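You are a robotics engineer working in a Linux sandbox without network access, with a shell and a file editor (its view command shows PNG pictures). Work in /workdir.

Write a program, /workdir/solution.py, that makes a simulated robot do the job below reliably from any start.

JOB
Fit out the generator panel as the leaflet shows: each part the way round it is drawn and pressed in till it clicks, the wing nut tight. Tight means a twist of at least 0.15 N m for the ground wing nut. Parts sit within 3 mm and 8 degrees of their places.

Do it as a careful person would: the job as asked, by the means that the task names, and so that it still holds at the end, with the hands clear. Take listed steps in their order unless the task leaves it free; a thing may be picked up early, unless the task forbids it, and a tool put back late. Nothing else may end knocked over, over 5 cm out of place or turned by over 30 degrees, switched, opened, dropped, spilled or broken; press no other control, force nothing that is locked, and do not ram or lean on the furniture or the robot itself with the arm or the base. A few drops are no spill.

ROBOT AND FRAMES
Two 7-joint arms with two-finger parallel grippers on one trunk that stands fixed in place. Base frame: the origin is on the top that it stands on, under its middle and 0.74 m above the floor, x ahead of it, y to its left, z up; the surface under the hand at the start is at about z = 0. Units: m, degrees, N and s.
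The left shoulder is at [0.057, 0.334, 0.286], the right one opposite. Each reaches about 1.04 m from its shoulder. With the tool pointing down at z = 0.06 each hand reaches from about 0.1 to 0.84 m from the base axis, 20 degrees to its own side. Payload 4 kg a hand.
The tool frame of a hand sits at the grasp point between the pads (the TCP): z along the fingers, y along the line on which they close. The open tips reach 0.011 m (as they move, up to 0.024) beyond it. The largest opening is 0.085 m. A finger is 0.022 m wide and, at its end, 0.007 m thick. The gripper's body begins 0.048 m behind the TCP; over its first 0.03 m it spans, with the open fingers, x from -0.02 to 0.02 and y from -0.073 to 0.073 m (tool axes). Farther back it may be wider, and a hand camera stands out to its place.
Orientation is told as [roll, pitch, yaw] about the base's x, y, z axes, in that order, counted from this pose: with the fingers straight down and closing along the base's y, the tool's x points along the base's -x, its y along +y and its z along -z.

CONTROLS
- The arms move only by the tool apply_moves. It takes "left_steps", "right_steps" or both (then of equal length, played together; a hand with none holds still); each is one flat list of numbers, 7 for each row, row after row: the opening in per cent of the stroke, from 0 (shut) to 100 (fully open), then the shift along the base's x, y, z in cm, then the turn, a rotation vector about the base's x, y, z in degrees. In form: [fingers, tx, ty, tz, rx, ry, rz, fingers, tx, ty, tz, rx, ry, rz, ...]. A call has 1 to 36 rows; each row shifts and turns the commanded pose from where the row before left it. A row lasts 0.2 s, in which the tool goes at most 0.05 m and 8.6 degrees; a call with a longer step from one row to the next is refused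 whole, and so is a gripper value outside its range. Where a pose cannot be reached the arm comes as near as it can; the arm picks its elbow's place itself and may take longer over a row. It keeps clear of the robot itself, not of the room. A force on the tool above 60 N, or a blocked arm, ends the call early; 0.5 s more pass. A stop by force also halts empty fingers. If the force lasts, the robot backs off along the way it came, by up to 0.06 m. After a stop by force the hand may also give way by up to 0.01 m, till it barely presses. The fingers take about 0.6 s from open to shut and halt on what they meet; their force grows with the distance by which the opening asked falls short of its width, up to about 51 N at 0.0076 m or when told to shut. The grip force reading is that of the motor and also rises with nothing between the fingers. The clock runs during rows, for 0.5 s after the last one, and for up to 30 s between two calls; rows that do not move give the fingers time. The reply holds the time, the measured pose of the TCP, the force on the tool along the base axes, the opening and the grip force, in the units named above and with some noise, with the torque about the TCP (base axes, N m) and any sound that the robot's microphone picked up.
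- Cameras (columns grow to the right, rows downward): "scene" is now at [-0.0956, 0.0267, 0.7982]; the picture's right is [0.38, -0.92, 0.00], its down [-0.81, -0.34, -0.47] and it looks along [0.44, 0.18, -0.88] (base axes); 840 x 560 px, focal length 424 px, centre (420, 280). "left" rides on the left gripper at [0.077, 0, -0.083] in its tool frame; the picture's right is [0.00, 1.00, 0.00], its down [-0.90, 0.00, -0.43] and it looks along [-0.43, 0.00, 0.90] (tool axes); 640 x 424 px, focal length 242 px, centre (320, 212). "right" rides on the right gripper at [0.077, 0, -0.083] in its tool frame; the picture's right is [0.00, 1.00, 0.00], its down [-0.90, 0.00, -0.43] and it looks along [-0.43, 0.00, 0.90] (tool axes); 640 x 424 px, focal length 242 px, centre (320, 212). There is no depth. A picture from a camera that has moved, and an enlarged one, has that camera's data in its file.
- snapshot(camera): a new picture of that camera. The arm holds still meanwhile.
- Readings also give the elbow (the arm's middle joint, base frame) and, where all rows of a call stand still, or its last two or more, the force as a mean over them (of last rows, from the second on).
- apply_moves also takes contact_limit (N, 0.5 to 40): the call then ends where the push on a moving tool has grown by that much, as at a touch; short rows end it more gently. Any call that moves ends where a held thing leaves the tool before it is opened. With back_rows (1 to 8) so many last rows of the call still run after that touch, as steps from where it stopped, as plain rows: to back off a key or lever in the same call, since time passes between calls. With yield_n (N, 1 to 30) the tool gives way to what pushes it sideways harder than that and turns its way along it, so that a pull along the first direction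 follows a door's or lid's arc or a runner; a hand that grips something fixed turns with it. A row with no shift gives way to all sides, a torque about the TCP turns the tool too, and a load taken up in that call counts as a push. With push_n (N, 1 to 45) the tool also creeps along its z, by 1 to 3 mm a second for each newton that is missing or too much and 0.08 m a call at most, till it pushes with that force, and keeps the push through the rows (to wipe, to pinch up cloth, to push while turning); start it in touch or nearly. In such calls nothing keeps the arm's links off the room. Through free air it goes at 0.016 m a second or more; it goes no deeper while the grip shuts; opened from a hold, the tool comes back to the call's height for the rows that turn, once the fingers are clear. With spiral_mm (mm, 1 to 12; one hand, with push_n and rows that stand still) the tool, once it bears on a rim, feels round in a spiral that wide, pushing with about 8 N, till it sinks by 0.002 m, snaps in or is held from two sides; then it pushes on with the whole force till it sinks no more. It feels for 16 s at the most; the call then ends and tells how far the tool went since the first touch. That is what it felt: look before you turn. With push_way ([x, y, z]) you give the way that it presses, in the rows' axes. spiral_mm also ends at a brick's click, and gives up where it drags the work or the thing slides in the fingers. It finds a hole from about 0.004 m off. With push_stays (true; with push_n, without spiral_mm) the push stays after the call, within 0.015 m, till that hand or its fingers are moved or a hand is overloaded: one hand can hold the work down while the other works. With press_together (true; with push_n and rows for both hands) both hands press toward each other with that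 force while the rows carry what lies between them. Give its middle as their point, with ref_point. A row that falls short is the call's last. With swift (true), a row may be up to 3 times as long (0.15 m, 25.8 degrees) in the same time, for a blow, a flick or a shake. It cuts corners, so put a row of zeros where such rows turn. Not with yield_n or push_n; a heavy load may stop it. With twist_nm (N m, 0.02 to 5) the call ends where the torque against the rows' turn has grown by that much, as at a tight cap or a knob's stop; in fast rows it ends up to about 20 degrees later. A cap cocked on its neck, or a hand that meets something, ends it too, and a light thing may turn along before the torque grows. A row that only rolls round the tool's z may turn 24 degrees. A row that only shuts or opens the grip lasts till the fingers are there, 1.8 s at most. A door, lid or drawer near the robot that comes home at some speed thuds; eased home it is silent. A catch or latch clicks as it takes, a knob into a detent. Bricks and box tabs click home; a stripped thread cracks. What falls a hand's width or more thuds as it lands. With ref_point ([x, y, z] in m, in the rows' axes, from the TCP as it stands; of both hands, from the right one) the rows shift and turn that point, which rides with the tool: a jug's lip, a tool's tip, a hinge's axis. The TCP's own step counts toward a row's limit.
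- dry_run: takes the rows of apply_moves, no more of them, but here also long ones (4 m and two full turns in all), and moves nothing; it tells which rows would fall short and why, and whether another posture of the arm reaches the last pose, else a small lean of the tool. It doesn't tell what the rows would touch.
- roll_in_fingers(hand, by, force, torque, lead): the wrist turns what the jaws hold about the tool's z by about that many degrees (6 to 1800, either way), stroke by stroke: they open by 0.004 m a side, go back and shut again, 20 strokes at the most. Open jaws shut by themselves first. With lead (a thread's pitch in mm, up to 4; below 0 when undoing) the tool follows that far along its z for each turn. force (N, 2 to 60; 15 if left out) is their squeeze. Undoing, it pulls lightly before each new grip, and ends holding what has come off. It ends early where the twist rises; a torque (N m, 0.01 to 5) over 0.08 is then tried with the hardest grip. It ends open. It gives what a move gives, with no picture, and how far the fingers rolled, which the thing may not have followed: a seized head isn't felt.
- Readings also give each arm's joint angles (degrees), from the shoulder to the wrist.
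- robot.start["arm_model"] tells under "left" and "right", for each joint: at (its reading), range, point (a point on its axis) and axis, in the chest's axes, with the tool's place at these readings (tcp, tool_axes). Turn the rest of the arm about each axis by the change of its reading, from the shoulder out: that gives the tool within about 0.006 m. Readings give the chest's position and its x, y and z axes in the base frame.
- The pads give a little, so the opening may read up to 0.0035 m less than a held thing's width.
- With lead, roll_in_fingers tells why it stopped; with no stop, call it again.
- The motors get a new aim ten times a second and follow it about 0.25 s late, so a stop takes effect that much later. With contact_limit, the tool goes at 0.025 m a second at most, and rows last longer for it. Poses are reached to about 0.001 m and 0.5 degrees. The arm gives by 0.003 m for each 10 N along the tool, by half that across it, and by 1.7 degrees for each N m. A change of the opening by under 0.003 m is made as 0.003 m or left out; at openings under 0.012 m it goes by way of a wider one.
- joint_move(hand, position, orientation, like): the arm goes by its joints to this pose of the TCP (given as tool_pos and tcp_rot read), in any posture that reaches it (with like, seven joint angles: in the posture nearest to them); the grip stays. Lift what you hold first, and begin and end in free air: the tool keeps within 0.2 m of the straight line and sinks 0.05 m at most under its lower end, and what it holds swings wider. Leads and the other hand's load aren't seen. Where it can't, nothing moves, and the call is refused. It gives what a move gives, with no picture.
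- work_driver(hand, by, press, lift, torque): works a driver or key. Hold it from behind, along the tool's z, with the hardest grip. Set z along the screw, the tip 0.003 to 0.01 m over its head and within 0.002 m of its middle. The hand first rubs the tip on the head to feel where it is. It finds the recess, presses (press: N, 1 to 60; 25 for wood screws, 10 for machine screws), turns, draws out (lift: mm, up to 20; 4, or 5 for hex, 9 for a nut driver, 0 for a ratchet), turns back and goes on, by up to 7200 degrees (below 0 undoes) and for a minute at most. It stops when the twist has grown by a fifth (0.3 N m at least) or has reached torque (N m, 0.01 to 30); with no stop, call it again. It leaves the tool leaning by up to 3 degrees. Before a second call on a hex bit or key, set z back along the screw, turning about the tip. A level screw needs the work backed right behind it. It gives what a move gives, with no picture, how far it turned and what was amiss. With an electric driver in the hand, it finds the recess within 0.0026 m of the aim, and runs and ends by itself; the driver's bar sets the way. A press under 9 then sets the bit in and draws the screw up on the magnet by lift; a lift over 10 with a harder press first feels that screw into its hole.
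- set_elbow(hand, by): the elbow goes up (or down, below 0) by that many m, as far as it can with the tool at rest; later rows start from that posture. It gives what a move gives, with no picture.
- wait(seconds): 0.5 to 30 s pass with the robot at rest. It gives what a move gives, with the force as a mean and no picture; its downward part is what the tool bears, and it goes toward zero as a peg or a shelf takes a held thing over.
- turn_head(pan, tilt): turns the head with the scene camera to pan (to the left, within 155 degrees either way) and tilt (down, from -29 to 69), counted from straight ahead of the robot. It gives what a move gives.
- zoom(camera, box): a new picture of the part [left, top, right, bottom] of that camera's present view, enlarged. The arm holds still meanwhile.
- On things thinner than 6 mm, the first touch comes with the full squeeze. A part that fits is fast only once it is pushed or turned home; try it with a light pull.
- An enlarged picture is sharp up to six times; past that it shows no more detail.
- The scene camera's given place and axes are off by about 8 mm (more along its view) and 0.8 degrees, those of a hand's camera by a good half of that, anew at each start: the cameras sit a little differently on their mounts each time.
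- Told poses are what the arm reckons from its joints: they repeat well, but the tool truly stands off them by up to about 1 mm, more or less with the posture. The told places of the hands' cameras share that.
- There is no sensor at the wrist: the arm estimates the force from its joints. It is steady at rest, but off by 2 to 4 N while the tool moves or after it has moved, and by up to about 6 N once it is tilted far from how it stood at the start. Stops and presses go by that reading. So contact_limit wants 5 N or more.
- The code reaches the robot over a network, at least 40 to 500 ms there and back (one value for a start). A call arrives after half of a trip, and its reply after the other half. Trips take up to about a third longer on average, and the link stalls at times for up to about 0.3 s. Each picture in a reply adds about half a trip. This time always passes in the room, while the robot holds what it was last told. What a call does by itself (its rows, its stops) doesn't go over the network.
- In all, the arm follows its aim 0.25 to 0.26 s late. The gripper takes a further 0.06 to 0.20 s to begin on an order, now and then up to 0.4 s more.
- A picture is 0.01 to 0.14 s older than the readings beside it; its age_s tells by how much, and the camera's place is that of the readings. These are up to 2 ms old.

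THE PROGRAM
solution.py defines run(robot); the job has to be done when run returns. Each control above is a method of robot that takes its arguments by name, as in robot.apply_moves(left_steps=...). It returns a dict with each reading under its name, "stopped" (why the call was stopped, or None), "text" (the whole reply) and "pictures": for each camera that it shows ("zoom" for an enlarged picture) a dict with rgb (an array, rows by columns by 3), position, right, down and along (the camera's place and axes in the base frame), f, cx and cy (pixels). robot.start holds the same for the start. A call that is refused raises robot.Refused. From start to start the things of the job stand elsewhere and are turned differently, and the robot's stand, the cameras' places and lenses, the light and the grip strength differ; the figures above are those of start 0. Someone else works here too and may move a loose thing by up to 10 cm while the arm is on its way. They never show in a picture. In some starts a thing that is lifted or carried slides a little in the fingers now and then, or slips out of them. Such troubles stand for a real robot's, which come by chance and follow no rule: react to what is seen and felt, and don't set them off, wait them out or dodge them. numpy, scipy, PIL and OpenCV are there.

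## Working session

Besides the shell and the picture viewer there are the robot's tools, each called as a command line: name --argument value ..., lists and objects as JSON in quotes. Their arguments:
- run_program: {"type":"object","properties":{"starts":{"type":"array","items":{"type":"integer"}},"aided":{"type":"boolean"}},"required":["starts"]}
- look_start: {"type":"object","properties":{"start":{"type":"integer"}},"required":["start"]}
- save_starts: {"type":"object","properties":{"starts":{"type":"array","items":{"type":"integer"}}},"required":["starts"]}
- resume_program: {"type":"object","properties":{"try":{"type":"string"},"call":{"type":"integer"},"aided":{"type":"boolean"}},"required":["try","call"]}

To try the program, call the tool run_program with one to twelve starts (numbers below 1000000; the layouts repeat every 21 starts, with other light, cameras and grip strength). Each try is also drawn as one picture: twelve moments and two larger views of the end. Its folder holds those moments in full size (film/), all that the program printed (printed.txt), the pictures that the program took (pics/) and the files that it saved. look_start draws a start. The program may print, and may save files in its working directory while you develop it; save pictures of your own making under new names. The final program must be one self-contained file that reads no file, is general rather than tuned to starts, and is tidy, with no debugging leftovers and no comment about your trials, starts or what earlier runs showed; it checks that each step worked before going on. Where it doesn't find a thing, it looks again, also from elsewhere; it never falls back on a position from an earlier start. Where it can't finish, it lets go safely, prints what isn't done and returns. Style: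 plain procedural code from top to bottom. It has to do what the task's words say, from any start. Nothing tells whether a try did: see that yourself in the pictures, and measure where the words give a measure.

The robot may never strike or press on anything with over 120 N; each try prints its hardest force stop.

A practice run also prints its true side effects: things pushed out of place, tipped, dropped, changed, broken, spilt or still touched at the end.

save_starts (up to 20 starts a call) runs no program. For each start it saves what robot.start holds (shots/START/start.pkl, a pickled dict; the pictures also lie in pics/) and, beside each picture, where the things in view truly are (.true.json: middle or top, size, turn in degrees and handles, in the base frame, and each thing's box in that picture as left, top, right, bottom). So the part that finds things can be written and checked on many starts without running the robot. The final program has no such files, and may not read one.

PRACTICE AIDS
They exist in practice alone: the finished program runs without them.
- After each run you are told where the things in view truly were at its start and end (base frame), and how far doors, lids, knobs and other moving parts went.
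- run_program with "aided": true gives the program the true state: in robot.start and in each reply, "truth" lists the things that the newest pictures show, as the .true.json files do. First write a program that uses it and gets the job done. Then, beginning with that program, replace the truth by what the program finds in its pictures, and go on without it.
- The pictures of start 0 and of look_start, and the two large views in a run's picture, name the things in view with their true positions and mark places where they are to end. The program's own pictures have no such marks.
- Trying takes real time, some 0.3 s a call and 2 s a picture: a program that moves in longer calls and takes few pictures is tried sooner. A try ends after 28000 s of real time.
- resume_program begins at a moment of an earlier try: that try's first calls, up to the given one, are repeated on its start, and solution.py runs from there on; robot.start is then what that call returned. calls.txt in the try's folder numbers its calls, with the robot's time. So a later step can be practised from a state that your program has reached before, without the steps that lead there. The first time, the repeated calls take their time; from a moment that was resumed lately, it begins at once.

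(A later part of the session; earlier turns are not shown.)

```bash
cd /workdir/dev; cat src/g_see.py
```

```text
# ---------------------------------------------------------------- finding the parts

def look(cell, camera, points=None):
    """A new view from a camera, enlarged round the points if any are given."""
    errors = cell["errors"][camera]
    if points is None:
        cell["wide"][camera] = view_of(ask(cell, "snapshot", camera=camera)["pictures"][camera], errors)
        return cell["wide"][camera]
    wide = cell["wide"][camera]
    told = wide["told"] if camera == "scene" else tool_of(cell, camera) @ CAMERA_MOUNT
    size = np.array(wide["image"].shape[1::-1])
    pixels = np.clip(project(dict(wide, pose=nudged(told, errors)), points), 0, size)
    half = size / 2 * np.clip((np.ptp(pixels, axis=0) / size).max(), 1 / 6, 0.95)
    middle = np.clip((pixels.min(0) + pixels.max(0)) / 2, half, size - half)
    box = np.round([*(middle - half), *(middle + half)]).astype(int).tolist()
    return view_of(ask(cell, "zoom", camera=camera, box=box)["pictures"]["zoom"], errors)


def around(point, reach):
    return point + reach * np.vstack([np.eye(3), -np.eye(3)])


def finger_pieces(tool, gap, margin):
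    inner, tip = gap / 2 / MM, tip_reach(gap) / MM
    pieces = [solid("dark", *[layer(oblong(40, 80), z) for z in (-47, -95)])]
    for side in (1, -1):
        pieces += [solid("dark", *[layer(oblong(22, 7, 0, side * (inner + 3.5)), z) for z in (tip, tip - 38)]),
                   solid("dark", *[layer(oblong(16, 7, 0, side * (inner + 10.5)), z) for z in (tip - 6, tip - 38)]),
                   solid("dark", layer(oblong(28, 32, 0, side * (inner + 16)), tip - 38),
                         layer(oblong(39, 60, 0, side * 45), -75))]
    return [placed(piece, tool, margin) for piece in pieces]


def screens_for(cell, camera, margin, without=None):
    """All that is known to stand in a camera's view."""
    screens = [*furniture(cell, margin / 2), *part_pieces(cell, margin, without)]
    for hand, arm in cell["arms"].items():
        links = arm_pieces(arm, joints_of(cell, hand), 2 * margin)
        screens += [column(arm, margin), *links[:2]]
        if hand == camera:
            screens += finger_pieces(tool_of(cell, hand), gap_of(cell, hand), margin / 2)
        else:
            screens += [links[2], hand_piece(tool_of(cell, hand), 2 * margin)]
    eye = cell["wide"]["scene"]["pose"][:3, 3] if camera == "scene" else (tool_of(cell, camera) @ CAMERA_MOUNT)[:3, 3]
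    return [screen for screen in screens if (screen["planes"] @ [*eye, 1]).max() > 0.01]


def screens_over_plate(cell, camera, without=None):
    """The same for a look at the plate, which does not screen what is on it."""
    inside = [*carry(cell["panel"], [0, 0, -38 * MM]), 1]
    return [screen for screen in screens_for(cell, camera, 1.5 * MM, without) if (screen["planes"] @ inside).max() > 0]


def on_work_top(cell, points):
    """Which points lie over the stretch of table on which parts are looked for."""
    x, y = np.moveaxis(carry(inverse(cell["panel"]), points)[..., :2], -1, 0)
    return (np.abs(x) < 0.68) & (y > -0.37) & (y < cell["wall"] - np.where(np.abs(x) < 0.52, 0.04, 0.2))


def gradients(image):
    """The picture's slopes to the right and downward, evened out between its light and dark places."""
    scale = 4 * np.sqrt(image.mean(2, keepdims=True) + 20)
    return [cv2.Sobel(image, cv2.CV_32F, *order) / scale for order in ((1, 0), (0, 1))]


def strange_places(cell, view, screens):
    """Places on the table that show edges all round which belong to nothing known, the plainest first."""
    right, down = gradients(view["image"])
    terms = np.stack([(right * right).sum(2), (down * down).sum(2), (right * down).sum(2)], -1)
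    power = terms[..., 0] + terms[..., 1]
    rows, columns = np.nonzero(power > 1.5)
    points = point_under(view, np.c_[columns, rows] + 0.5, 12 * MM)
    keep = on_work_top(cell, points) & (pixel_size(view, points) < 3.5 * MM)
    keep[keep] = ~screened(screens, view["pose"][:3, 3], point_under(view, np.c_[columns, rows][keep] + 0.5, 0))
    terms = (terms / (power[..., None] + 6))[rows[keep], columns[keep]] * pixel_size(view, points[keep])[:, None] / 3
    step = 4 * MM
    grid = level_grid(cell["panel"][:3, 3], 0.9, step, 12 * MM)
    sums = np.zeros(grid.shape)
    np.add.at(sums, tuple(np.round((points[keep] - grid[0, 0])[:, 1::-1] / step).astype(int).T), terms)
    xx, yy, xy = np.moveaxis(cv2.GaussianBlur(sums, (0, 0), 4) * 2 * np.pi * 4 ** 2, -1, 0)
    all_round = (xx + yy) / 2 - np.hypot((xx - yy) / 2, xy)
    peaks = (all_round > 9 * MM) & (all_round == ndimage.maximum_filter(all_round, 9))
    return grid[peaks][np.argsort(-all_round[peaks])]


def colours_agree(shape, pose, view, screens):
    """Whether each solid piece that shows has its own colour just inside its outline, where glare doesn't hide it."""
    chosen = outline_points(shape, pose, view, screens)
    pixels, across = edge_profiles(shape, pose, view, chosen, 1)[:2]
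    inward = 1.2 * MM / pixel_size(view, pose[:3, 3])
    inside = sample(view["image"], (pixels - inward * across)[None])[0] + 8
    ground = view["image"][::4, ::4].reshape(-1, 3) + 8
    greyest = np.ptp(ground, axis=1) / ground.max(1) < 0.25
    grey = np.median(ground[greyest], axis=0) if greyest.mean() > 0.1 else np.full(3, ground.mean())
    for index, piece in enumerate(shape["pieces"]):
        own = shape["owner"][chosen] == index
        if piece["planes"] is None or shape["span"][chosen][own].sum() < 25 * MM:
            continue
        red, green, blue = colours = (inside[own] / grey).T
        agreeing = {"warm": red > 1.5 * blue, "green": (green > 1.2 * red) & (green > 1.2 * blue), "blue": blue > 1.3 * red,
                    "dark": (green < 0.85) & (colours.max(0) < 2 * colours.min(0)), "pale": colours.min(0) > 0.6,
                    "any": True}[piece["colour"]]
        if np.mean(agreeing) < 0.25:
            return False
    return True


def settle(shape, pose, view, screens, doubt):
    """Fit a part that rests on a level top, from a pose that is up to `doubt` mm off."""
    spin = 0 if shape["alike"] == 0 and lean_of(pose[:3, 2]) % 179 < 1 else 2 + doubt
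    return fit(shape, pose, view, [doubt, doubt, 0.4, 0, 0, spin], screens=screens)


def fit_freely(shape, pose, view, screens, eye, doubt):
    """Fit a part that may lean, and may be `doubt` mm nearer to an eye or farther from it."""
    axes = Rotation.align_vectors([carry(pose, shape["middle"]) - eye], [Z])[0].as_matrix()
    pose = fit(shape, pose, view, [2, 2, doubt, 8, 8, 6], axes, screens)[0]
    return fit(shape, pose, view, [1, 1, 0.4 * doubt, 3, 3, 3], axes, screens)


def shown_share(shape, pose, view, screens):
    """How much of a model's outline lies in the picture and is not screened."""
    unbounded = dict(view, centre=view["centre"] + 5000, image=np.empty((10000, 10000, 0)))
    shown, whole = outline_points(shape, pose, view, screens), outline_points(shape, pose, unbounded)
    return seen_spans(shape, pose, view, shown).sum() / max(seen_spans(shape, pose, view, whole).sum(), 1 * MM)


def rough_poses(view, place, lies):
    """Slide and spin parts, each in a given way to lie, round a place.  Returns the names and poses that match best."""
    scale = min(pixel_size(view, place) / MM, 1)
    right, down = gradients(cv2.resize(view["image"], None, fx=scale, fy=scale, interpolation=cv2.INTER_AREA))
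    total, reach = (right ** 2 + down ** 2).sum(2) + 1e-6, 30
    maps = []
    for angle in np.arange(12) * np.pi / 12:
        power = ((right * np.float32(np.cos(angle)) + down * np.float32(np.sin(angle))) ** 2).sum(2)
        clear = cv2.dilate(power / (power + 3) * (power / total) ** 6, np.ones((3, 3)))
        maps.append(np.pad(cv2.GaussianBlur(clear, (0, 0), 0.8) - 0.45, reach))
    windows = np.lib.stride_tricks.sliding_window_view(np.array(maps), (2 * reach + 1,) * 2, axis=(1, 2))
    guesses = []
    for name, lie in lies:
        shape, matches = KINDS[name], []
        alike = shape["alike"] if lean_of(lie[:3, 2]) % 179 < 1 else 1
        for yaw in np.arange(0, 360 / alike, 10) if alike else [0]:
            pose = turn(Z, yaw) @ lie
            pose[:2, 3] += (place - carry(pose, shape["middle"]))[:2]
            chosen = outline_points(shape, pose, view)[::2]
            points = carry(pose, shape["points"][chosen])
            pixels = project(view, points)
            along = project(view, points + 0.1 * MM * shape["along"][chosen] @ pose[:3, :3].T) - pixels
            bins = np.round(np.arctan2(along[:, 0], -along[:, 1]) * 12 / np.pi).astype(int) % 12
            columns, rows = (pixels * scale).astype(int).T
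            match = np.tensordot(np.float32(seen_spans(shape, pose, view, chosen)), windows[bins, rows, columns], 1)
            offset = (np.array(np.unravel_index(match.argmax(), match.shape))[::-1] - reach) / scale
            middle = carry(pose, shape["middle"])
            moved = point_under(view, project(view, middle) + offset, middle[2]) - middle
            matches.append((match.max(), name, shift(*moved) @ pose))
        guesses += sorted(matches, key=lambda guess: -guess[0])[:2]
    return [guess[1:] for guess in sorted(guesses, key=lambda guess: -guess[0])[:14]]


def sighted(name, pose, met, view, screens, fallen):
    """A part as a view shows it.  Its worth grows with the length of outline that bears it out.

    One that looks the same however it is spun is always taken to be spun the same way."""
    shape = KINDS[name]
    shown = seen_spans(shape, pose, view, outline_points(shape, pose, view, screens)).sum()
    if shape["alike"] == 0:
        x, y, _ = (-Z if 10 < lean_of(pose[:3, 2]) < 170 else X) @ pose[:3, :3]
        pose = pose @ turn(Z, np.degrees(np.arctan2(y, x)))
    return dict(name=name, pose=pose, state="loose", fallen=fallen, met=met, worth=shown * (met - 0.45),
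                share=shown_share(shape, pose, view, screens))


def recognise(view, place, names, screens, earlier=None):
    """The part of one of these kinds that rests on the table near a place, or None.

    Less proof is asked for where it bears out an earlier sight of a part."""
    guesses = rough_poses(view, place, [(name, rest) for name in names for rest in KINDS[name]["rests"]])
    if earlier and any(rest[2, :3] @ earlier["pose"][2, :3] > 0.99 for rest in KINDS[earlier["name"]]["rests"]):
        guesses.append((earlier["name"], earlier["pose"]))
    found = []
    for name, pose in guesses:
        part = sighted(name, *settle(KINDS[name], pose, view, screens, 1.5), view, screens, fallen=False)
        if earlier and length(middle_of(part) - middle_of(earlier)) < 8 * MM:
            proved = part["met"] > 0.47 and part["share"] > 0.45
        else:
            proved = part["met"] > (0.52 if name in BARE_METAL else 0.58) and part["share"] > 0.6 \
                and colours_agree(KINDS[name], part["pose"], view, screens)
        if proved:
            found.append(part)
    return max(found, key=lambda part: part["worth"], default=None)


def recognise_fallen(view, place, name, screens):
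    """The ways in which a fallen part may rest or lean near a place on the table or the plate."""
    shape, raised = KINDS[name], shift(0, 0, (place[2] - 10 * MM) * (place[2] > PLATE_HEIGHT))
    resting = [(name, raised @ rest) for rest in shape["rests"]]
    leaning = [(name, raised @ lean) for lean in shape["leans"]]
    fits = [settle(shape, pose, view, screens, 1.5) for _, pose in rough_poses(view, place, resting)]
    fits += [fit_freely(shape, pose, view, screens, view["pose"][:3, 3], 8)
             for _, pose in rough_poses(view, place, resting + leaning)]
    found = [sighted(name, pose, met, view, screens, fallen=True) for pose, met in fits]
    return [part for part in found if part["met"] > 0.55 and part["share"] > 0.55]


def middle_of(part):
    return carry(part["pose"], KINDS[part["name"]]["middle"])


def loose_parts(cell, name=None):
    return [part for part in cell["parts"] if part["state"] == "loose" and name in (None, part["name"])]


def missing_names(cell):
    """The kinds of which fewer are known than the leaflet lists."""
    return [name for name in KINDS
            if sum(part["name"] == name for part in cell["parts"]) < sum(step[0] == name for step in STEPS)]


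def forget(cell, part):
    part["state"] = "gone"
    cell["last seen"][part["name"]] = middle_of(part)
    cell["parts"] = [other for other in cell["parts"] if other is not part]


def note(cell, part):
    """Add a part that was just seen to the known ones, in place of any that it can't be there along with."""
    def distance(other):
        return length((middle_of(other) - middle_of(part))[:2])
    for other in loose_parts(cell):
        if distance(other) < 0.015 and other["name"] == part["name"]:
            other.update(part)
            return
        if distance(other) < 0.015:
            forget(cell, other)
    if part["name"] not in missing_names(cell):
        forget(cell, min(loose_parts(cell, part["name"]), key=distance))
    cell["parts"].append(part)
    cell["last seen"].pop(part["name"], None)


def examine(cell, camera, place, names, earlier=None):
    """Look closely at a place on the table.  Returns the part that rests there, if it is of one of these kinds."""
    def distance(part):
        return length((middle_of(part) - place)[:2])
    known = [part for part in loose_parts(cell) if distance(part) < 0.04 and part["name"] in names]
    screens = screens_for(cell, camera, 1 * MM, min(known, key=distance, default=None))
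    return recognise(look(cell, camera, around(place, 0.06)), place, names, screens, earlier)


def scan(cell, camera, view, near=None):
    """Examine whatever this view shows on the table that is not accounted for.  Returns the places left unexplained."""
    tried, unexplained = [], []
    for _ in range(24):
        margin = (7 if camera == "scene" else 5) * MM
        places = [place for place in strange_places(cell, view, screens_for(cell, camera, margin))
                  if all(length(place - other) > 0.03 for other in tried)
                  and (near is None or length((place - near)[:2]) < 0.16)]
        names = sorted({*missing_names(cell), *[part["name"] for part in loose_parts(cell)]})
        if not places or not names or (near is None and not missing_names(cell)):
            break
        tried.append(places[0])
        part = examine(cell, camera, places[0], names)
        if part:
            note(cell, part)
        else:
            unexplained.append(places[0])
    return unexplained


def review(cell, hand, earlier):
    """Look again, from close by, at a part and at what lies round it.  Returns the part as now seen, or None."""
    name, place = earlier["name"], middle_of(earlier)
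    view = look(cell, hand)
    for other in loose_parts(cell):
        shape, screens = KINDS[other["name"]], screens_for(cell, hand, 1 * MM, other)
        if 0 < length(middle_of(other) - place) < 0.12 and shown_share(shape, other["pose"], view, screens) > 0.8:
            pose, met = settle(shape, other["pose"], view, screens, 3)
            if met > 0.6:
                other["pose"] = pose
    forget(cell, earlier)
    if earlier["fallen"]:
        close, screens = look(cell, hand, around(place, 0.04)), screens_for(cell, hand, 1 * MM)
        pose, met = fit_freely(KINDS[name], earlier["pose"], close, screens, close["pose"][:3, 3], 1.5)
        part = sighted(name, pose, met, close, screens, fallen=True) if met > 0.5 else None
    else:
        part = examine(cell, hand, place, [name], earlier)
    if part:
        note(cell, part)
    scan(cell, hand, view, place)
    return part


def lookouts(target, distances):
    """Tool poses from which the hand's camera has the target a little above the middle of its picture."""
    poses = []
    for lean, bearings in ((0, [0]), (20, range(0, 360, 45)), (40, range(0, 360, 45))):
        for bearing, yaw, distance in itertools.product(bearings, range(0, 360, 45), distances):
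            tool = turn(Z, bearing) @ turn(Y, lean) @ turn(Z, yaw) @ frame(POINTING_DOWN)
            sight = carry(CAMERA_MOUNT, unit([0, -0.3, 1]) * distance)
            poses.append(shift(*(target - carry(tool, sight))) @ tool)
    return np.array(poses)


def go_and_look_at(cell, target, hands, distances, earlier_eyes=(), earlier_tools=()):
    """Bring a hand's camera to where it has a clear view of the target.  Returns that hand, or None.

    It looks from another side than the earlier eyes did, and turned another way than the earlier tools."""
    tools = lookouts(target, distances)
    eyes = (tools @ CAMERA_MOUNT)[:, :3, 3]
    standing = [*furniture(cell, 1 * MM), *[column(arm, 15 * MM) for arm in cell["arms"].values()]]
    blocked = np.array([screened(standing, eye, target[None] + [0, 0, 5 * MM])[0] for eye in eyes])
    viewing = np.where(blocked, np.inf, lean_of(unit(eyes - target)) / 25 + 5 * length(eyes - target))
    viewing += sum(8 * np.exp(-(length(unit(eyes - target) - unit(eye - target)) / 0.4) ** 2) for eye in earlier_eyes)
    viewing += sum(6 * np.maximum(tools[:, :3, 0] @ tool[:3, 0] + 0.3, 0) ** 2 for tool in earlier_tools)
    options = []
    for hand in hands:
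        costs, joints = way_costs(cell, hand, [tools], hand_balls(WIDEST) + [0, 0, 0, 0.02],
                                  barriers_for(cell, hand, headroom=70 * MM))
        costs += viewing + np.abs(joints - joints_of(cell, hand)).max(1) / 150
        options += [(costs[k], hand, tools[k], joints[k]) for k in np.argsort(costs)[:3] if np.isfinite(costs[k])]
    for _, hand, tool, joints in sorted(options, key=lambda option: option[0]):
        if travel(cell, hand, tool, joints):
            return hand
    return None


def confirm(cell, guesses, eye):
    """Put guesses at how a fallen part lies to the test from a second side.  Returns the best, or None.

    That also tells how far off the part is from the eye that first saw it."""
    name, place = guesses[0]["name"], middle_of(guesses[0])
    camera = go_and_look_at(cell, place, HANDS, (0.2, 0.26), earlier_eyes=[eye])
    if camera is None:
        return None
    view, screens = look(cell, camera, around(place, 0.05)), screens_for(cell, camera, 1 * MM)
    found = []
    for guess in guesses[:8]:
        part = sighted(name, *fit_freely(KINDS[name], guess["pose"], view, screens, eye, 8), view, screens, fallen=True)
        if part["met"] + guess["met"] > 1.24 and part["met"] > 0.55 and part["share"] > 0.5:
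            found.append(dict(part, worth=part["worth"] + guess["worth"]))
    return max(found, key=lambda part: part["worth"], default=None)


def hunt(cell, camera, name, places):
    """Look at these places in turn for a part that may have fallen any way there."""
    eye, guesses = cell["wide"][camera]["pose"][:3, 3], []
    for place in places:
        guesses += recognise_fallen(look(cell, camera, around(place, 0.06)), place, name, screens_for(cell, camera, 1 * MM))
        if any(guess["met"] > 0.82 for guess in guesses):
            break
    guesses.sort(key=lambda guess: -guess["worth"])
    for _ in range(3):
        alike = [length(middle_of(guess) - middle_of(guesses[0])) < 0.025 for guess in guesses]
        part = guesses and confirm(cell, list(itertools.compress(guesses, alike)), eye)
        if part:
            note(cell, part)
            return
        guesses = [guess for guess, tested in zip(guesses, alike) if not tested]


def hiding_places(cell, near):
    """Points at which a part may lie, and how likely each is for one that was last seen near a point, or never."""
    points = level_grid(cell["panel"][:3, 3], 0.8, 0.02, 15 * MM).reshape(-1, 3)
    points = points[on_work_top(cell, points)]
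    points = points[gaps_to(standing_things(cell), np.c_[points, np.full(len(points), 0.01)][:, None]).min(0) > 0]
    if near is None:
        return points, np.exp(-(length(points - cell["panel"][:3, 3]) / 0.5) ** 2)
    if near[2] > 35 * MM:
        plate = [[x, y, 0] for x in range(-175, 176, 50) for y in (-55, 0, 55)] + [seat for _, seat in STEPS if seat[2]]
        points = np.vstack([points, carry(cell["panel"], (plate + 10 * Z) * MM)])
    away = length((points - near)[:, :2])
    return points, np.where(points[:, 2] > PLATE_HEIGHT, 8 * np.exp(-(away / 0.15) ** 2), 1 / (1 + (away / 0.2) ** 2))


def search(cell, names, near=None):
    """Look over the table, with the head and with the hands, until none of these kinds is missing.

    Whatever is not made out at first gets a closer look.  A part that was last seen near a point is
    also hunted for round it; on the plate too, if it may have fallen there."""
    def missing():
        return set(names) & set(missing_names(cell))
    points, likely = hiding_places(cell, near)
    on_plate, worth, doubted, eyes = points[:, 2] > PLATE_HEIGHT, likely.copy(), np.zeros(len(points), bool), []
    nearby = [hand for hand in HANDS if near is not None and length(tool_of(cell, hand)[:3, 3] - near) < 0.13]
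    for camera in [*nearby, "scene", *[None] * 22]:
        if not missing():
            break
        if camera == "scene":
            for hand in HANDS:
                park(cell, hand)
        elif camera is None:
            density = np.exp(-(length(points[:, None] - points) / 0.08) ** 2) @ worth
            target = points[(density * np.sqrt(worth)).argmax()]
            worth[length(points - target) < 0.04] *= 0.3
            camera = go_and_look_at(cell, target, HANDS, (0.24, 0.34), earlier_eyes=eyes[-3:])
            if camera is None:
                continue
        view = look(cell, camera)
        eye, unexplained = view["pose"][:3, 3], scan(cell, camera, view)
        shown = in_picture(view, points, 15) & (pixel_size(view, points) < np.where(on_plate, 1.7, 3) * MM)
        clear = shown.copy()
        for among, margin in ((on_plate, 0), (~on_plate, 12 * MM)):
            clear[among] &= ~screened(screens_for(cell, camera, margin), eye, points[among])
        if camera == "scene":
            clear &= ~on_plate
        else:
            eyes.append(eye)
        if camera != "scene" and near is not None and missing():
            places = [place for place in [*unexplained, *points[clear & on_plate]] if length((place - near)[:2]) < 0.3]
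            hunt(cell, camera, names[0], sorted(places, key=lambda place: length((place - near)[:2])))
        worth *= np.where(clear, np.where(on_plate, 0.4, 0.05), np.where(shown, 0.8, 1))
        doubtful = ~doubted & ~on_plate & np.any([length(points - place) < 0.03 for place in unexplained], axis=0)
        worth[doubtful], doubted[doubtful] = 12 * likely[doubtful], True
    return not missing()


# ---------------------------------------------------------------- the first look round

def survey_room(cell, view):
    """Note the leaflet and the wall as this view of the head shows them.  Tells whether it shows both."""
    leaflet, met = find_leaflet(view, cell["panel"])
    wall = find_wall(view, cell["panel"], leaflet)
    if met < 0.45 or wall is None:
        return False
    cell.update(leaflet=leaflet, wall=wall)
    return True


def find_work(cell):
    """Find the panel, the leaflet and the wall with the head, turning it if need be."""
    pan = cell["readings"]["head pan, tilt"][0]
    view = cell["wide"]["scene"]
    for turned in (0, -35, 35, -70, 70, -110, 110):
        if turned:
            ask(cell, "turn_head", pan=float(np.clip(pan + turned, -150, 150)), tilt=58)
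            view = look(cell, "scene")
        cell["panel"], met = find_panel(view)
        if met > 0.55 and survey_room(cell, view):
            return sight_plate(cell, "scene", view)
    return False


def sight_plate(cell, camera, view=None):
    """Measure the plate in a view, and improve what is known of it and of the cameras."""
    view = view or look(cell, camera, carry(cell["panel"], layer(oblong(430, 210), 0) * MM))
    screens = screens_over_plate(cell, camera)
    starts = [fit(shape, cell["panel"], view, [12, 12, 8, 1, 1, 1.5], screens=screens)[0] for shape in (PLATE, RIMS)]
    pose, met = max([fit(RIMS, start, view, [2, 2, 4, 1.5, 1.5, 0.5], screens=screens) for start in starts],
                    key=lambda found: found[1])
    points = RIMS["points"][outline_points(RIMS, pose, view, screens)]
    if met < 0.7 or len(points) < 120:
        return False
    points = points[::len(points) // 12]
    cell["sightings"] = [sighting for sighting in cell["sightings"] if not sighting[0] == camera == "scene"]
    cell["sightings"].append((camera, view["told"], points, unit(carry(inverse(view["pose"]) @ pose, points))))
    panel, cell["errors"] = adjust_cameras(cell["sightings"], cell["panel"])
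    cell.update(leaflet=panel @ inverse(cell["panel"]) @ cell["leaflet"], panel=panel)
    return True


def calibrate(cell, hand):
    """Look at the plate with a hand's camera, turned a different way each time.  Tells whether that worked."""
    taken, good = [], 0
    for _ in range(6):
        if go_and_look_at(cell, cell["panel"][:3, 3], [hand], (0.26, 0.32, 0.42), earlier_tools=taken):
            taken.append(tool_of(cell, hand))
            good += sight_plate(cell, hand)
        if good == 3:
            return True
    return good >= 2
```

```bash
cd /workdir/dev; cat src/h_grasp.py
```

```text
# ---------------------------------------------------------------- choosing how to take a part
# A part gets to its seat by one errand or several.  Each errand ends at a stage: a set of poses in
# which the part may be left, with what it would cost to go on from each.

HOVER = 70 * MM
SLACK = 9 * MM
STEEPEST = 62
PAD_HALF_WIDTH = 11 * MM
WING_TIPS = 13 * MM
STROKE_TURNS = (50, 100, 150, 200)
NO_PLAN = dict(cost=np.inf)


def floor_height(name, pose):
    """The height of what a part rests on in this pose: the plate's, if it hangs in a hole."""
    shape = KINDS[name]
    over_plate = carry(pose, shape["height"] / 2 * Z)[2] > PLATE_HEIGHT - 4 * MM
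    return max(carry(pose, shape["corners"])[:, 2].min(), PLATE_HEIGHT * over_plate)


def floor_under(name, pose):
    """The level plane on which a part rests in this pose, in its own frame."""
    return pose[2] - [0, 0, 0, floor_height(name, pose)]


def grasps_for(name, floors, steepest):
    """Ways to hold a part by its flange with the fingertips clear of two planes, one at each end of the errand.

    A nut that is not to be turned may also be held by the tips of its wings.
    Yields, for each width across the pads, the tool's poses in the part's frame and their costs."""
    shape = KINDS[name]
    (across, along), middle, slanted = shape["width"], shape["height"] / 2, 0.55
    groups = [(along, (0, 180), middle), (across, (90, 270), middle)]
    if name == NUT:
        groups[1] = (2 * shape["half"][0], (90, 270) if min(steepest) > 1 else (), WING_TIPS)
    elif shape["round"]:
        groups, slanted = [(across, range(0, 360, 30), middle)], 0.27
    clearance = (2.5 if name == NUT else 1.5) * MM
    for width, bearings, height in groups:
        centre, grasps, costs = np.array([0, 0, height, 1]), [], []
        for bearing, pitch in itertools.product(bearings, range(-180, 180, 12)):
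            axes = (turn(Z, bearing) @ frame(POINTING_DOWN) @ turn(Y, pitch))[:3, :3]
            sideways, closing, downward = (np.array(floors)[:, :3] @ axes).T
            leans = np.degrees(np.arccos(np.clip(-downward, -1, 1)))
            if (leans > steepest).any() or np.abs(closing).max() > slanted:
                continue
            asides = np.array([0, -2.5, 2.5, -5, 5])[:, None] * MM
            room = floors @ centre + asides * sideways - clearance - np.abs(sideways) * PAD_HALF_WIDTH
            depths = np.minimum(((room - np.abs(closing) * (width / 2 + 7 * MM)) / -downward).min(1), 6 * MM)
            best = (np.minimum(depths, 3 * MM) - 0.2 * np.abs(asides[:, 0])).argmax()
            if depths[best] > -1.7 * MM:
                grasps.append(frame(axes, centre[:3] + axes @ [asides[best, 0], 0, depths[best] - tip_reach(width)]))
                costs.append(leans @ [0.02, 0.06] + 300 * max(3 * MM - depths[best], 0))
        if grasps:
            yield width, np.array(grasps), np.array(costs)


def seat_stage(cell, step):
    """All the poses in which the step's part sits as the leaflet draws it."""
    name, seat = step
    count = 12 if name == NUT else KINDS[name]["alike"] or 12
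    goals = [cell["panel"] @ shift(*np.multiply(seat, MM)) @ turn(Z, 360 * k / count) for k in range(count)]
    steepest, turns = (1, STROKE_TURNS) if name == NUT else (25, ())
    return dict(goals=np.array(goals), onward=np.zeros(count), floor=[0, 0, 1, 0], steepest=steepest, turns=turns, last=True)


def table_stage(spots, name, rest, before):
    """The poses in which a part that lay as before may be left on these spots of the table, to rest this side up.

    One that was upside down, or is squat and lay on its side, is turned only so far that it settles by itself."""
    if lean_of(before[:3, 2]) > (120 if KINDS[name]["depth"] else 45):
        short = min(27, lean_of((rest @ inverse(before))[:3, 2]) / 2)
        rest = grounded(rest @ turn(np.cross(before[2, :3], rest[2, :3]), short), KINDS[name]["corners"])
    goals = np.array([shift(*spot) @ turn(Z, yaw) @ rest for spot in spots for yaw in range(0, 360, 30)])
    return dict(goals=goals, onward=np.zeros(len(goals)), floor=floor_under(name, rest), steepest=STEEPEST, turns=(), last=False)


def grasp_costs(cell, hand, part, poses, width, grasps, turns=()):
    """The costs and first joints of coming down on the part in each pose with each grasp, and then turning it."""
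    tools = (poses[:, None] @ grasps).reshape(-1, 4, 4)
    way = from_above(tools, HOVER) + [tools @ turn(Z, angle) for angle in turns]
    costs, joints = way_costs(cell, hand, way, hand_balls(width + SLACK), barriers_for(cell, hand, part))
    return costs.reshape(len(poses), -1), joints.reshape(len(poses), -1, 7)


def errands_of(cell, hand, part, starts, stage):
    """For each pose that a part may start from, the easiest way for a hand to take it to a stage."""
    plans = [NO_PLAN] * len(starts)
    floors = [floor_under(part["name"], starts[0]), stage["floor"]]
    for width, grasps, costs in grasps_for(part["name"], floors, [STEEPEST, stage["steepest"]]):
        taking, joints = grasp_costs(cell, hand, part, starts, width, grasps)
        costs = costs + taking + length(joints - joints_of(cell, hand)) / 120
        able = np.isfinite(costs).any(0)
        if able.any():
            placing = grasp_costs(cell, hand, part, stage["goals"], width, grasps[able], stage["turns"])[0]
            costs[:, able] += (placing + stage["onward"][:, None]).min(0)
        for k, best in enumerate(costs.argmin(1)):
            if costs[k, best] < plans[k]["cost"]:
                plans[k] = dict(cost=costs[k, best], hand=hand, part=part, width=width, grasp=grasps[best],
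                                joints=joints[k, best], stage=stage)
    return plans


def easiest(plans):
    return min(plans, key=lambda plan: plan["cost"], default=NO_PLAN)


def errands(cell, part, starts, stages):
    """For each pose that a part may start from, the easiest errand by either hand to any of the stages."""
    options = [errands_of(cell, hand, part, starts, stage) for hand in HANDS for stage in stages]
    return [easiest(plans) for plans in zip(*options)]


def reach_costs(cell, hand, points, leans):
    """How awkward it is for a hand to come down on each of these points, turned as suits it best."""
    rotations = np.array([turn(Z, yaw) @ frame(POINTING_DOWN) @ turn(Y, lean) for yaw in range(0, 360, 90) for lean in leans])
    tools = np.array([shift(*point) @ rotations @ shift(0, 0, -0.03) for point in points]).reshape(-1, 4, 4)
    costs = way_costs(cell, hand, from_above(tools, HOVER)[::3], hand_balls(0.05), barriers_for(cell, hand))[0]
    return costs.reshape(len(points), -1).min(1)


def free_spots(cell, hands, part, step):
    """A few clear places on the table that these hands reach, and from which the step's seat is handy."""
    spots = level_grid(cell["panel"][:3, 3], 0.6, 0.04, 0).reshape(-1, 3)
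    spots = spots[on_work_top(cell, spots) & (carry(inverse(cell["panel"]), spots)[:, 1] > -0.27)]
    room = gaps_to(standing_things(cell), np.c_[spots + 0.02 * Z, np.full(len(spots), 0.04)][:, None]).min(0)
    spots, room = spots[room > 0.02], room[room > 0.02]
    seat = carry(cell["panel"], np.multiply(step[1], MM)) + 0.02 * Z
    reach = {hand: reach_costs(cell, hand, spots + 0.02 * Z, [0]) for hand in HANDS}
    onward = np.min([reach[hand] + reach_costs(cell, hand, [seat], [0, -24, 24]) for hand in HANDS], axis=0)
    chosen = []
    for hand in hands:
        costs = reach[hand] + onward + 2 * length(spots - middle_of(part)) + 2 * length(spots - seat) - 50 * room
        for _ in range(3):
            for spot in chosen:
                costs[length(spots - spot) < 0.09] = np.inf
            chosen.append(spots[costs.argmin()])
    return chosen


def plan_push(cell, part, stages, spots):
    """The easiest way to push a part that is hard to grip where it lies: to where it is easier, or towards a spot."""
    corners, middle = carry(part["pose"], KINDS[part["name"]]["corners"]), middle_of(part)
    pushes = np.vstack([layer(circle(2 * distance, corners=12), 0) for distance in (0.035, 0.08)])
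    floor = floor_height(part["name"], part["pose"])
    above = np.maximum(corners, [-np.inf, -np.inf, floor + 5 * MM])
    swept = above + np.linspace(0, 1, 5)[:, None, None, None] * pushes[:, None]
    room = gaps_to(standing_things(cell, part), np.concatenate([swept, 0 * swept[..., :1]], -1))
    clear = (room >= np.minimum(room[:, :1], 2 * MM)).all((0, 1)) & on_work_top(cell, middle + pushes)
    if floor >= PLATE_HEIGHT:
        clear &= (np.abs(carry(inverse(cell["panel"]), middle + pushes))[:, :2] < [0.17, 0.06]).all(1)
    onward = errands(cell, part, np.array([shift(*push) @ part["pose"] for push in pushes]), stages)
    body, plans = [placed(KINDS[part["name"]]["hull"], part["pose"], 2 * MM)], []
    for push, after in zip(pushes[clear], np.array(onward)[clear]):
        behind = middle - unit(push) * (((middle - corners) @ unit(push)).max() + 22 * MM)
        astray = 70 + 100 * length(spots - middle - push).min()
        heading = np.degrees(np.arctan2(push[1], push[0]))
        tools = np.array([shift(*behind[:2], floor + 3 * MM + 16 * MM * np.sin(np.radians(lean)))
                          @ turn(turn(Z, bearing)[:3, 0], lean) @ turn(Z, heading + yaw) @ frame(POINTING_DOWN)
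                          @ shift(0, 0, -tip_reach(SLACK))
                          for lean in (0, 15, 30, 45) for bearing in range(0, 360, 45) for yaw in (90, 180, 270)])
        way = from_above(tools, HOVER)
        beside = np.min([gaps_to(body, carry_balls(station, hand_balls(SLACK)))[0] for station in way], axis=0) > 0
        way += [shift(*share * push) @ tools for share in (0.4, 0.8, 1.2)]
        for hand in HANDS:
            costs, joints = way_costs(cell, hand, way, hand_balls(SLACK), barriers_for(cell, hand, part))
            costs += np.where(beside, min(after["cost"] + 8, astray) + lean_of(-tools[:, :3, 2]) / 15, np.inf)
            costs += length(joints - joints_of(cell, hand)) / 120
            best = costs.argmin()
            plans.append(dict(cost=costs[best], hand=hand, part=part, width=0, grasp=inverse(part["pose"]) @ tools[best],
                              joints=joints[best], push=push))
    return easiest(plans)


def plan_by_stages(cell, part, step):
    """The easiest errand that takes a part to a better place or pose for the step: upright, or else on its side."""
    name, shape, spots = part["name"], KINDS[part["name"]], free_spots(cell, HANDS, part, step)

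    def onward_from(rest, stages):
        starts = table_stage(spots, name, rest, np.eye(4))["goals"]
        return np.array([plan["cost"] + 6 for plan in errands(cell, part, starts, stages)])
    seat, upright = seat_stage(cell, step), shape["rests"][0]
    from_upright = onward_from(upright, [seat])
    stages = [dict(table_stage(spots, name, upright, part["pose"]), onward=from_upright)]
    plans = errands(cell, part, part["pose"][None], stages)
    for rest in [rest for rest in shape["rests"] if 45 < lean_of(rest[:3, 2]) < 100]:
        if easiest(plans)["cost"] < 28:
            break
        onward = onward_from(rest, [seat, dict(table_stage(spots, name, upright, rest), onward=from_upright)])
        spins = range(0, 360, 60) if shape["alike"] == 0 and lean_of(part["pose"][:3, 2]) > 120 else [0]
        sides = [dict(table_stage(spots, name, rest @ turn(Z, spin), part["pose"]), onward=onward) for spin in spins]
        plans += errands(cell, part, part["pose"][None], sides)
        stages += sides[::2]
    if easiest(plans)["cost"] > 28:
        plans.append(plan_push(cell, part, [seat, *stages], spots))
    return easiest(plans)


def plan_step(cell, step):
    """The easiest errand that furthers a step, or None: a part straight to its seat if that goes well.

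    Of two like parts, one that lies on the plate comes first.  A round part whose turn matters has
    to face up before it is fitted, as its turn doesn't show otherwise."""
    parts = loose_parts(cell, step[0])
    parts = [part for part in parts if floor_height(step[0], part["pose"]) >= PLATE_HEIGHT] or parts
    best = easiest([errands(cell, part, part["pose"][None], [seat_stage(cell, step)])[0] for part in parts
                    if step[0] != "round outlet" or lean_of(part["pose"][:3, 2]) < 45])
    if best["cost"] > 16:
        best = easiest([best, *[plan_by_stages(cell, part, step) for part in parts]])
    return best if np.isfinite(best["cost"]) else None
```

```bash
cd /workdir/dev; cat src/i_work.py src/z_run.py
```

```text
# ---------------------------------------------------------------- handling a part

def held_pose(cell, part):
    return tool_of(cell, part["hand"]) @ part["in_hand"]


def grips(cell, hand, width):
    return width - 5 * MM < gap_of(cell, hand) < width + 2.5 * MM


def still_held(cell, part):
    """Whether the part is still between the fingers.  If it is not, it counts as missing from now on."""
    if part["state"] == "held":
        part["pose"] = held_pose(cell, part)
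        if not grips(cell, part["hand"], part["width"]):
            play(cell, part["hand"], still(4))
        if gap_of(cell, part["hand"]) < 3 * MM:
            forget(cell, part)
    return part["state"] == "held"


def come_down(cell, plan):
    """Lower the open fingers from above a part to the planned pose.  Tells whether they met nothing on the way."""
    hand, target = plan["hand"], plan["part"]["pose"] @ plan["grasp"]
    set_fingers(cell, hand, plan["width"] + SLACK)
    glide(cell, hand, shift(0, 0, 45 * MM) @ target)
    return glide(cell, hand, target, 5 * MM, contact_limit=10)


def hover_of(plan):
    return shift(0, 0, HOVER) @ plan["part"]["pose"] @ plan["grasp"]


def take(plan, threaded):
    plan["part"].update(state="held", hand=plan["hand"], width=plan["width"], grasp=plan["grasp"],
                        in_hand=inverse(plan["grasp"]), threaded=threaded)


def pick_up(cell, plan):
    """Come down on a part, grip it and lift it.  Tells whether it came along."""
    hand, part, width = plan["hand"], plan["part"], plan["width"]
    if come_down(cell, plan):
        set_fingers(cell, hand, 0)
        if grips(cell, hand, width):
            take(plan, threaded=False)
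        else:
            set_fingers(cell, hand, width + SLACK)
    if part["state"] != "held":
        cell["failed"][hand].append(hover_of(plan))
    rise_to(cell, hand, hover_of(plan))
    return still_held(cell, part)


def push_along(cell, plan):
    """Come down beside a part and push it along."""
    hand, part, way = plan["hand"], plan["part"], unit(plan["push"])
    cell["failed"][hand].append(hover_of(plan))
    if come_down(cell, plan):
        start = tool_of(cell, hand)
        glide(cell, hand, shift(*plan["push"] + 8 * MM * way) @ start, 4 * MM, contact_limit=10)
        glide(cell, hand, shift(*-8 * MM * way) @ tool_of(cell, hand))
        part["pose"] = shift(*(tool_of(cell, hand) - start)[:2, 3], 0) @ part["pose"]
    lift(cell, hand, HOVER)


def bring(cell, part, stage):
    """Carry a held part to above the easiest of a stage's goals.  Returns that goal, or None."""
    hand = part["hand"]
    for _ in range(4):
        costs, joints = (values[:, 0] for values in
                         grasp_costs(cell, hand, part, stage["goals"], part["width"], part["grasp"][None], stage["turns"]))
        costs += stage["onward"] + length(joints - joints_of(cell, hand)) / 200
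        goal, joints = stage["goals"][costs.argmin()], joints[costs.argmin()]
        if np.isinf(costs.min()):
            break
        arrived = travel(cell, hand, shift(0, 0, HOVER) @ goal @ part["grasp"], joints)
        if not still_held(cell, part):
            break
        if arrived:
            return goal
    return None


def measure_in_hand(cell, part, view):
    """Note how the part sits between the fingers.  Tells whether the view shows that."""
    shape, tool = KINDS[part["name"]], tool_of(cell, part["hand"])
    fingers = finger_pieces(tool, gap_of(cell, part["hand"]), 0.5 * MM)
    pose, met = fit(shape, held_pose(cell, part), view, [1.5, 0.8, 1, 0, 1.5, 1], tool[:3, :3], fingers)
    slid, better = fit(shape, held_pose(cell, part), view, [5, 1, 5, 0, 10, 3], tool[:3, :3], fingers)
    if met < 0.68 and better > met + 0.12:
        pose, met = fit(shape, slid, view, [1.5, 0.8, 1.5, 0, 2, 1], tool[:3, :3], fingers)
    if met > 0.5:
        part.update(pose=pose, in_hand=inverse(tool) @ pose)
    return met > 0.5


def let_go(cell, part, pose, state):
    set_fingers(cell, part["hand"], part["width"] + SLACK)
    part.update(pose=pose, state=state, fallen=False)


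def set_down(cell, part, stage):
    """Set a held part on the table in one of a stage's poses, if one can be reached, and see how it lies then."""
    hand = part["hand"]
    goal = bring(cell, part, stage)
    if goal is None:
        return
    measure_in_hand(cell, part, look(cell, hand, around(middle_of(part), 0.04)))
    target = goal @ inverse(part["in_hand"])
    glide(cell, hand, shift(0, 0, 35 * MM) @ target)
    glide(cell, hand, target, 3 * MM, contact_limit=7)
    if still_held(cell, part):
        let_go(cell, part, part["pose"], "loose")
    lift(cell, hand, HOVER)
    if part["state"] == "loose":
        review(cell, hand, part)


def put_aside(cell, part, step):
    """Get a held part out of the hand and onto the table: on a clear spot if one can be reached."""
    spots = free_spots(cell, [part["hand"]], part, step)
    for rest in KINDS[part["name"]]["rests"]:
        if still_held(cell, part):
            set_down(cell, part, table_stage(spots, part["name"], rest, np.eye(4)))
    if still_held(cell, part):
        glide(cell, part["hand"], shift(0, 0, -part["pose"][2, 3]) @ tool_of(cell, part["hand"]), 5 * MM, contact_limit=7)
        let_go(cell, part, held_pose(cell, part), "loose")
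        lift(cell, part["hand"], HOVER)


def on_its_stud(cell, part, step):
    off = carry(inverse(cell["panel"]), part["pose"][:3, 3]) - np.multiply(step[1], MM)
    return part["name"] == NUT and length(off[:2]) < 3 * MM and lean_of(part["pose"][:3, 2]) < 15


def fetch(cell, step):
    """Get a part for the step into a hand that can fit it.  Returns the part, or None.

    A nut that has fallen onto its stud has only to be turned, so it counts as taken once a hand is over it."""
    name, seen, setbacks = step[0], None, 0
    for _ in range(30):
        if name in missing_names(cell) and (name in cell["last seen"] or not loose_parts(cell, name)):
            search(cell, [name], cell["last seen"].pop(name, None))
        plan = plan_step(cell, step)
        if plan is None:
            setbacks += 1
            if setbacks == 3:
                break
            for part in loose_parts(cell, name):
                forget(cell, part)
            continue
        hand, part = plan["hand"], plan["part"]
        hover, tool = hover_of(plan), tool_of(cell, hand)
        if part is not seen or length((hover - tool)[:3, 3]) > 0.025 or length(rotation_between(tool, hover)) > 15:
            set_fingers(cell, hand, plan["width"] + SLACK)
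            if travel(cell, hand, hover, plan["joints"]):
                seen = review(cell, hand, part)
                if seen is None:
                    cell["failed"][hand].append(hover)
            continue
        seen = None
        if "push" in plan:
            push_along(cell, plan)
        elif plan["stage"]["last"] and on_its_stud(cell, part, step):
            take(plan, threaded=True)
            return part
        elif pick_up(cell, plan):
            if plan["stage"]["last"]:
                return part
            set_down(cell, part, plan["stage"])
            if part["state"] == "held":
                put_aside(cell, part, step)
    return None


# ---------------------------------------------------------------- fitting a part

def press(cell, hand, force, rows, **options):
    """Push straight down with so many newtons.  Returns the tool's pose under that push."""
    play(cell, hand, still(rows), push_n=force, push_way=[0, 0, -1], **options)
    return tool_of(cell, hand)


def ease_off(cell, hand):
    """Take most of the push off the tool."""
    play(cell, hand, [0.3 * MM * max(cell["readings"][f"{hand}_contact_force"][2], 0) * np.eye(6)[2]])


def aim(cell, part, goal):
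    """Measure the held part and the holes round its seat in one view.  Returns the seat as this hand sees it."""
    hand = part["hand"]
    view = look(cell, hand, np.vstack([around(middle_of(part), 0.035), carry(goal, layer(circle(130), 0) * MM)]))
    measure_in_hand(cell, part, view)
    screens = [*screens_over_plate(cell, hand), placed(KINDS[part["name"]]["hull"], part["pose"], 1 * MM)]
    plate, met = fit(RIMS, cell["panel"], view, [1, 1, 0.3, 0, 0, 0.15], screens=screens)
    shown = RIMS["span"][outline_points(RIMS, plate, view, screens)].sum()
    return plate @ inverse(cell["panel"]) @ goal if met > 0.6 and shown > 25 * MM else goal


def set_in(cell, part, step, seat):
    """Lower the held part into its hole or over the stud, feeling for it if need be.  Tells whether it went in."""
    hand, name = part["hand"], part["name"]
    entry = KINDS[name]["depth"] or STUD_HEIGHT - step[1][2] * MM
    deep_enough = {NUT: 8.5 * MM, COLLAR: 3 * MM}.get(name, entry - 5 * MM)
    target = seat @ inverse(part["in_hand"])
    glide(cell, hand, shift(0, 0, entry + 20 * MM) @ target)
    glide(cell, hand, shift(0, 0, entry + 3 * MM) @ target, 4 * MM, contact_limit=8)
    for options in ({}, dict(spiral_mm=3)):
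        if not still_held(cell, part):
            return False
        height = press(cell, hand, 8, 4 + int(entry / (3 * MM)), **options)[2, 3] - target[2, 3]
        if deep_enough < height < entry - 3 * MM:
            height = press(cell, hand, 14, 6)[2, 3] - target[2, 3]
        ease_off(cell, hand)
        if height < deep_enough:
            return still_held(cell, part)
    return False


def has_clicked(cell):
    """Whether the part in work was heard to click home, and not to pop out again."""
    return cell["heard"].count("snap") > cell["heard"].count("pop")


def press_home(cell, hand):
    """Press down, harder each time, until a click is heard."""
    for force in (20, 32, 45):
        if not has_clicked(cell):
            press(cell, hand, force, 7)
    ease_off(cell, hand)


def press_with_fingertips(cell, part, beyond):
    """Press a part that stands in its hole on the top of its flange, either side of any knob.

    If the usual push doesn't do, the hand goes on by so much beyond it."""
    hand, shape = part["hand"], KINDS[part["name"]]
    axes = tool_of(cell, hand)[:3, :3]
    gap = max(shape["knob"] @ np.abs(part["grasp"][:2, 1]) + 2.5 * MM, part["width"] - 16 * MM)
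    lowest = [-PAD_HALF_WIDTH * np.clip(axes[2, 0] / 0.1, -1, 1), 0, tip_reach(gap)]
    target = frame(axes, carry(part["pose"], shape["height"] * Z) - axes @ lowest)
    set_fingers(cell, hand, gap)
    glide(cell, hand, shift(0, 0, 25 * MM) @ target)
    glide(cell, hand, shift(0, 0, 2 * MM) @ target, 3 * MM, contact_limit=8)
    press_home(cell, hand)
    if beyond and not has_clicked(cell):
        press(cell, hand, 45, 7)
        play(cell, hand, [*[-beyond / 4 * np.eye(6)[2]] * 4, *still(2)])
    rise_to(cell, hand, shift(0, 0, HOVER) @ target)


def sits_right(cell, part):
    """Whether the hand's camera shows the part where it was left."""
    shape, hand = KINDS[part["name"]], part["hand"]
    view = look(cell, hand, around(middle_of(part), 0.04))
    pose, met = fit(shape, part["pose"], view, [2, 2, 1, 0.5, 0.5, 2], screens=screens_over_plate(cell, hand, part))
    return met > 0.42 and length((pose - part["pose"])[:3, 3]) < 5 * MM


def twist_of(cell, hand):
    """The torque against a clockwise turn."""
    return cell["readings"][f"{hand}_wrist_torque"][2]


def comes_tight(cell, hand, unloaded):
    """Turn the nut on by small steps.  Tells whether the twist stays well over what counts as tight.

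    The reading errs anew after each move, so it is taken as a mean over several steps."""
    twists = []
    while len(twists) < 4 or (len(twists) < 12 and 0.2 < np.mean(twists[-4:]) < FINGER_TIGHT):
        play(cell, hand, [[0, 0, 0, 0, 0, -2], *still(1)])
        twists.append(twist_of(cell, hand) - unloaded)
    return np.mean(twists[-4:]) >= FINGER_TIGHT


def tighten(cell, part, seat):
    """Run the nut down the stud by half turns, with a fresh grip for each.  Tells whether it came tight."""
    hand, start = part["hand"], shift(0, 0, THREAD_PITCH / 2) @ seat @ part["grasp"]
    unloaded = []

    def turned():
        local = inverse(start) @ tool_of(cell, hand)
        return (np.degrees(np.arctan2(local[1, 0], local[0, 0])) + 60) % 360 - 60
    for _ in range(22):
        set_fingers(cell, hand, 47 * MM)
        unloaded.append(twist_of(cell, hand))
        if turned() > 10:
            play(cell, hand, [[0, 0, 0, 0, 0, turned() / 10]] * 10)
        glide(cell, hand, start)
        unloaded.append(twist_of(cell, hand))
        set_fingers(cell, hand, 0)
        if not 10 * MM < gap_of(cell, hand) < 36 * MM:
            return False
        for _ in range(5):
            rows = round((180 - turned()) / 7.5)
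            if rows < 1 or not play(cell, hand, [[0, 0, -THREAD_PITCH / 48, 0, 0, -7.5]] * rows, twist_nm=0.4)["stopped"]:
                break
            if comes_tight(cell, hand, np.mean(unloaded)):
                part["pose"] = seat @ turn(Z, -turned())
                return True
    return False


def fit_held_part(cell, part, step):
    """Take a held part to its seat and make it fast there.  Tells whether that worked."""
    hand, name = part["hand"], part["name"]
    goal = bring(cell, part, seat_stage(cell, step))
    cell["heard"] = ""
    for _ in range(3):
        if goal is None or not still_held(cell, part):
            return False
        seat = aim(cell, part, goal)
        if part["threaded"] or set_in(cell, part, step, seat):
            break
        rise_to(cell, hand, shift(0, 0, HOVER) @ goal @ part["grasp"])
    else:
        return False
    part["pose"] = seat
    clicks = KINDS[name]["depth"] > 0
    tight = name == NUT and tighten(cell, part, seat)
    if clicks:
        press_home(cell, hand)
    let_go(cell, part, part["pose"], "fitted")
    lift(cell, hand, HOVER)
    if not (tight or has_clicked(cell) or sits_right(cell, part)):
        forget(cell, part)
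        return False
    for beyond in (0, 2 * MM, 3.5 * MM):
        if clicks and not has_clicked(cell):
            press_with_fingertips(cell, part, beyond)
    return tight or has_clicked(cell) or name == COLLAR


def do_step(cell, step):
    """Fit one part, with several tries.  Tells whether it is fitted."""
    cell["failed"] = {hand: [] for hand in HANDS}
    for _ in range(6):
        part = fetch(cell, step)
        if part is None:
            return False
        if fit_held_part(cell, part, step):
            return True
        if part["state"] == "fitted":
            return False
        if part["state"] == "held":
            put_aside(cell, part, step)
    return False


# ---------------------------------------------------------------- the job

def new_cell(robot):
    """What the program knows of the robot and the room; all that follows adds to it."""
    start = robot.start
    return {"robot": robot, "readings": dict(start), "heard": "", "arms": {hand: arm_of(start, hand) for hand in HANDS},
            "openings": dict.fromkeys(HANDS, WIDEST), "parked": {}, "parts": [], "last seen": {}, "sightings": [],
            "failed": {hand: [] for hand in HANDS}, "trail": {hand: [] for hand in HANDS}, "doubt": 10 * MM,
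            "errors": {camera: np.zeros(6) for camera in start["pictures"]},
            "wide": {camera: view_of(picture, np.zeros(6)) for camera, picture in start["pictures"].items()}}


def run(robot):
    cell = new_cell(robot)
    if not (find_work(cell) and all(calibrate(cell, hand) for hand in HANDS)):
        print("Not done: the panel could not be found and measured, so nothing is fitted.")
        return
    cell["doubt"] = 1 * MM
    for hand in HANDS:
        park(cell, hand)
    sight_plate(cell, "scene")
    survey_room(cell, look(cell, "scene"))
    search(cell, list(KINDS))

    for number, step in enumerate(STEPS):
        if not do_step(cell, step):
            print("Not done:", ", ".join(name for name, _ in STEPS[number:]))
            break
    else:
        print("All parts are fitted.")
    for hand in HANDS:
        park(cell, hand)
```

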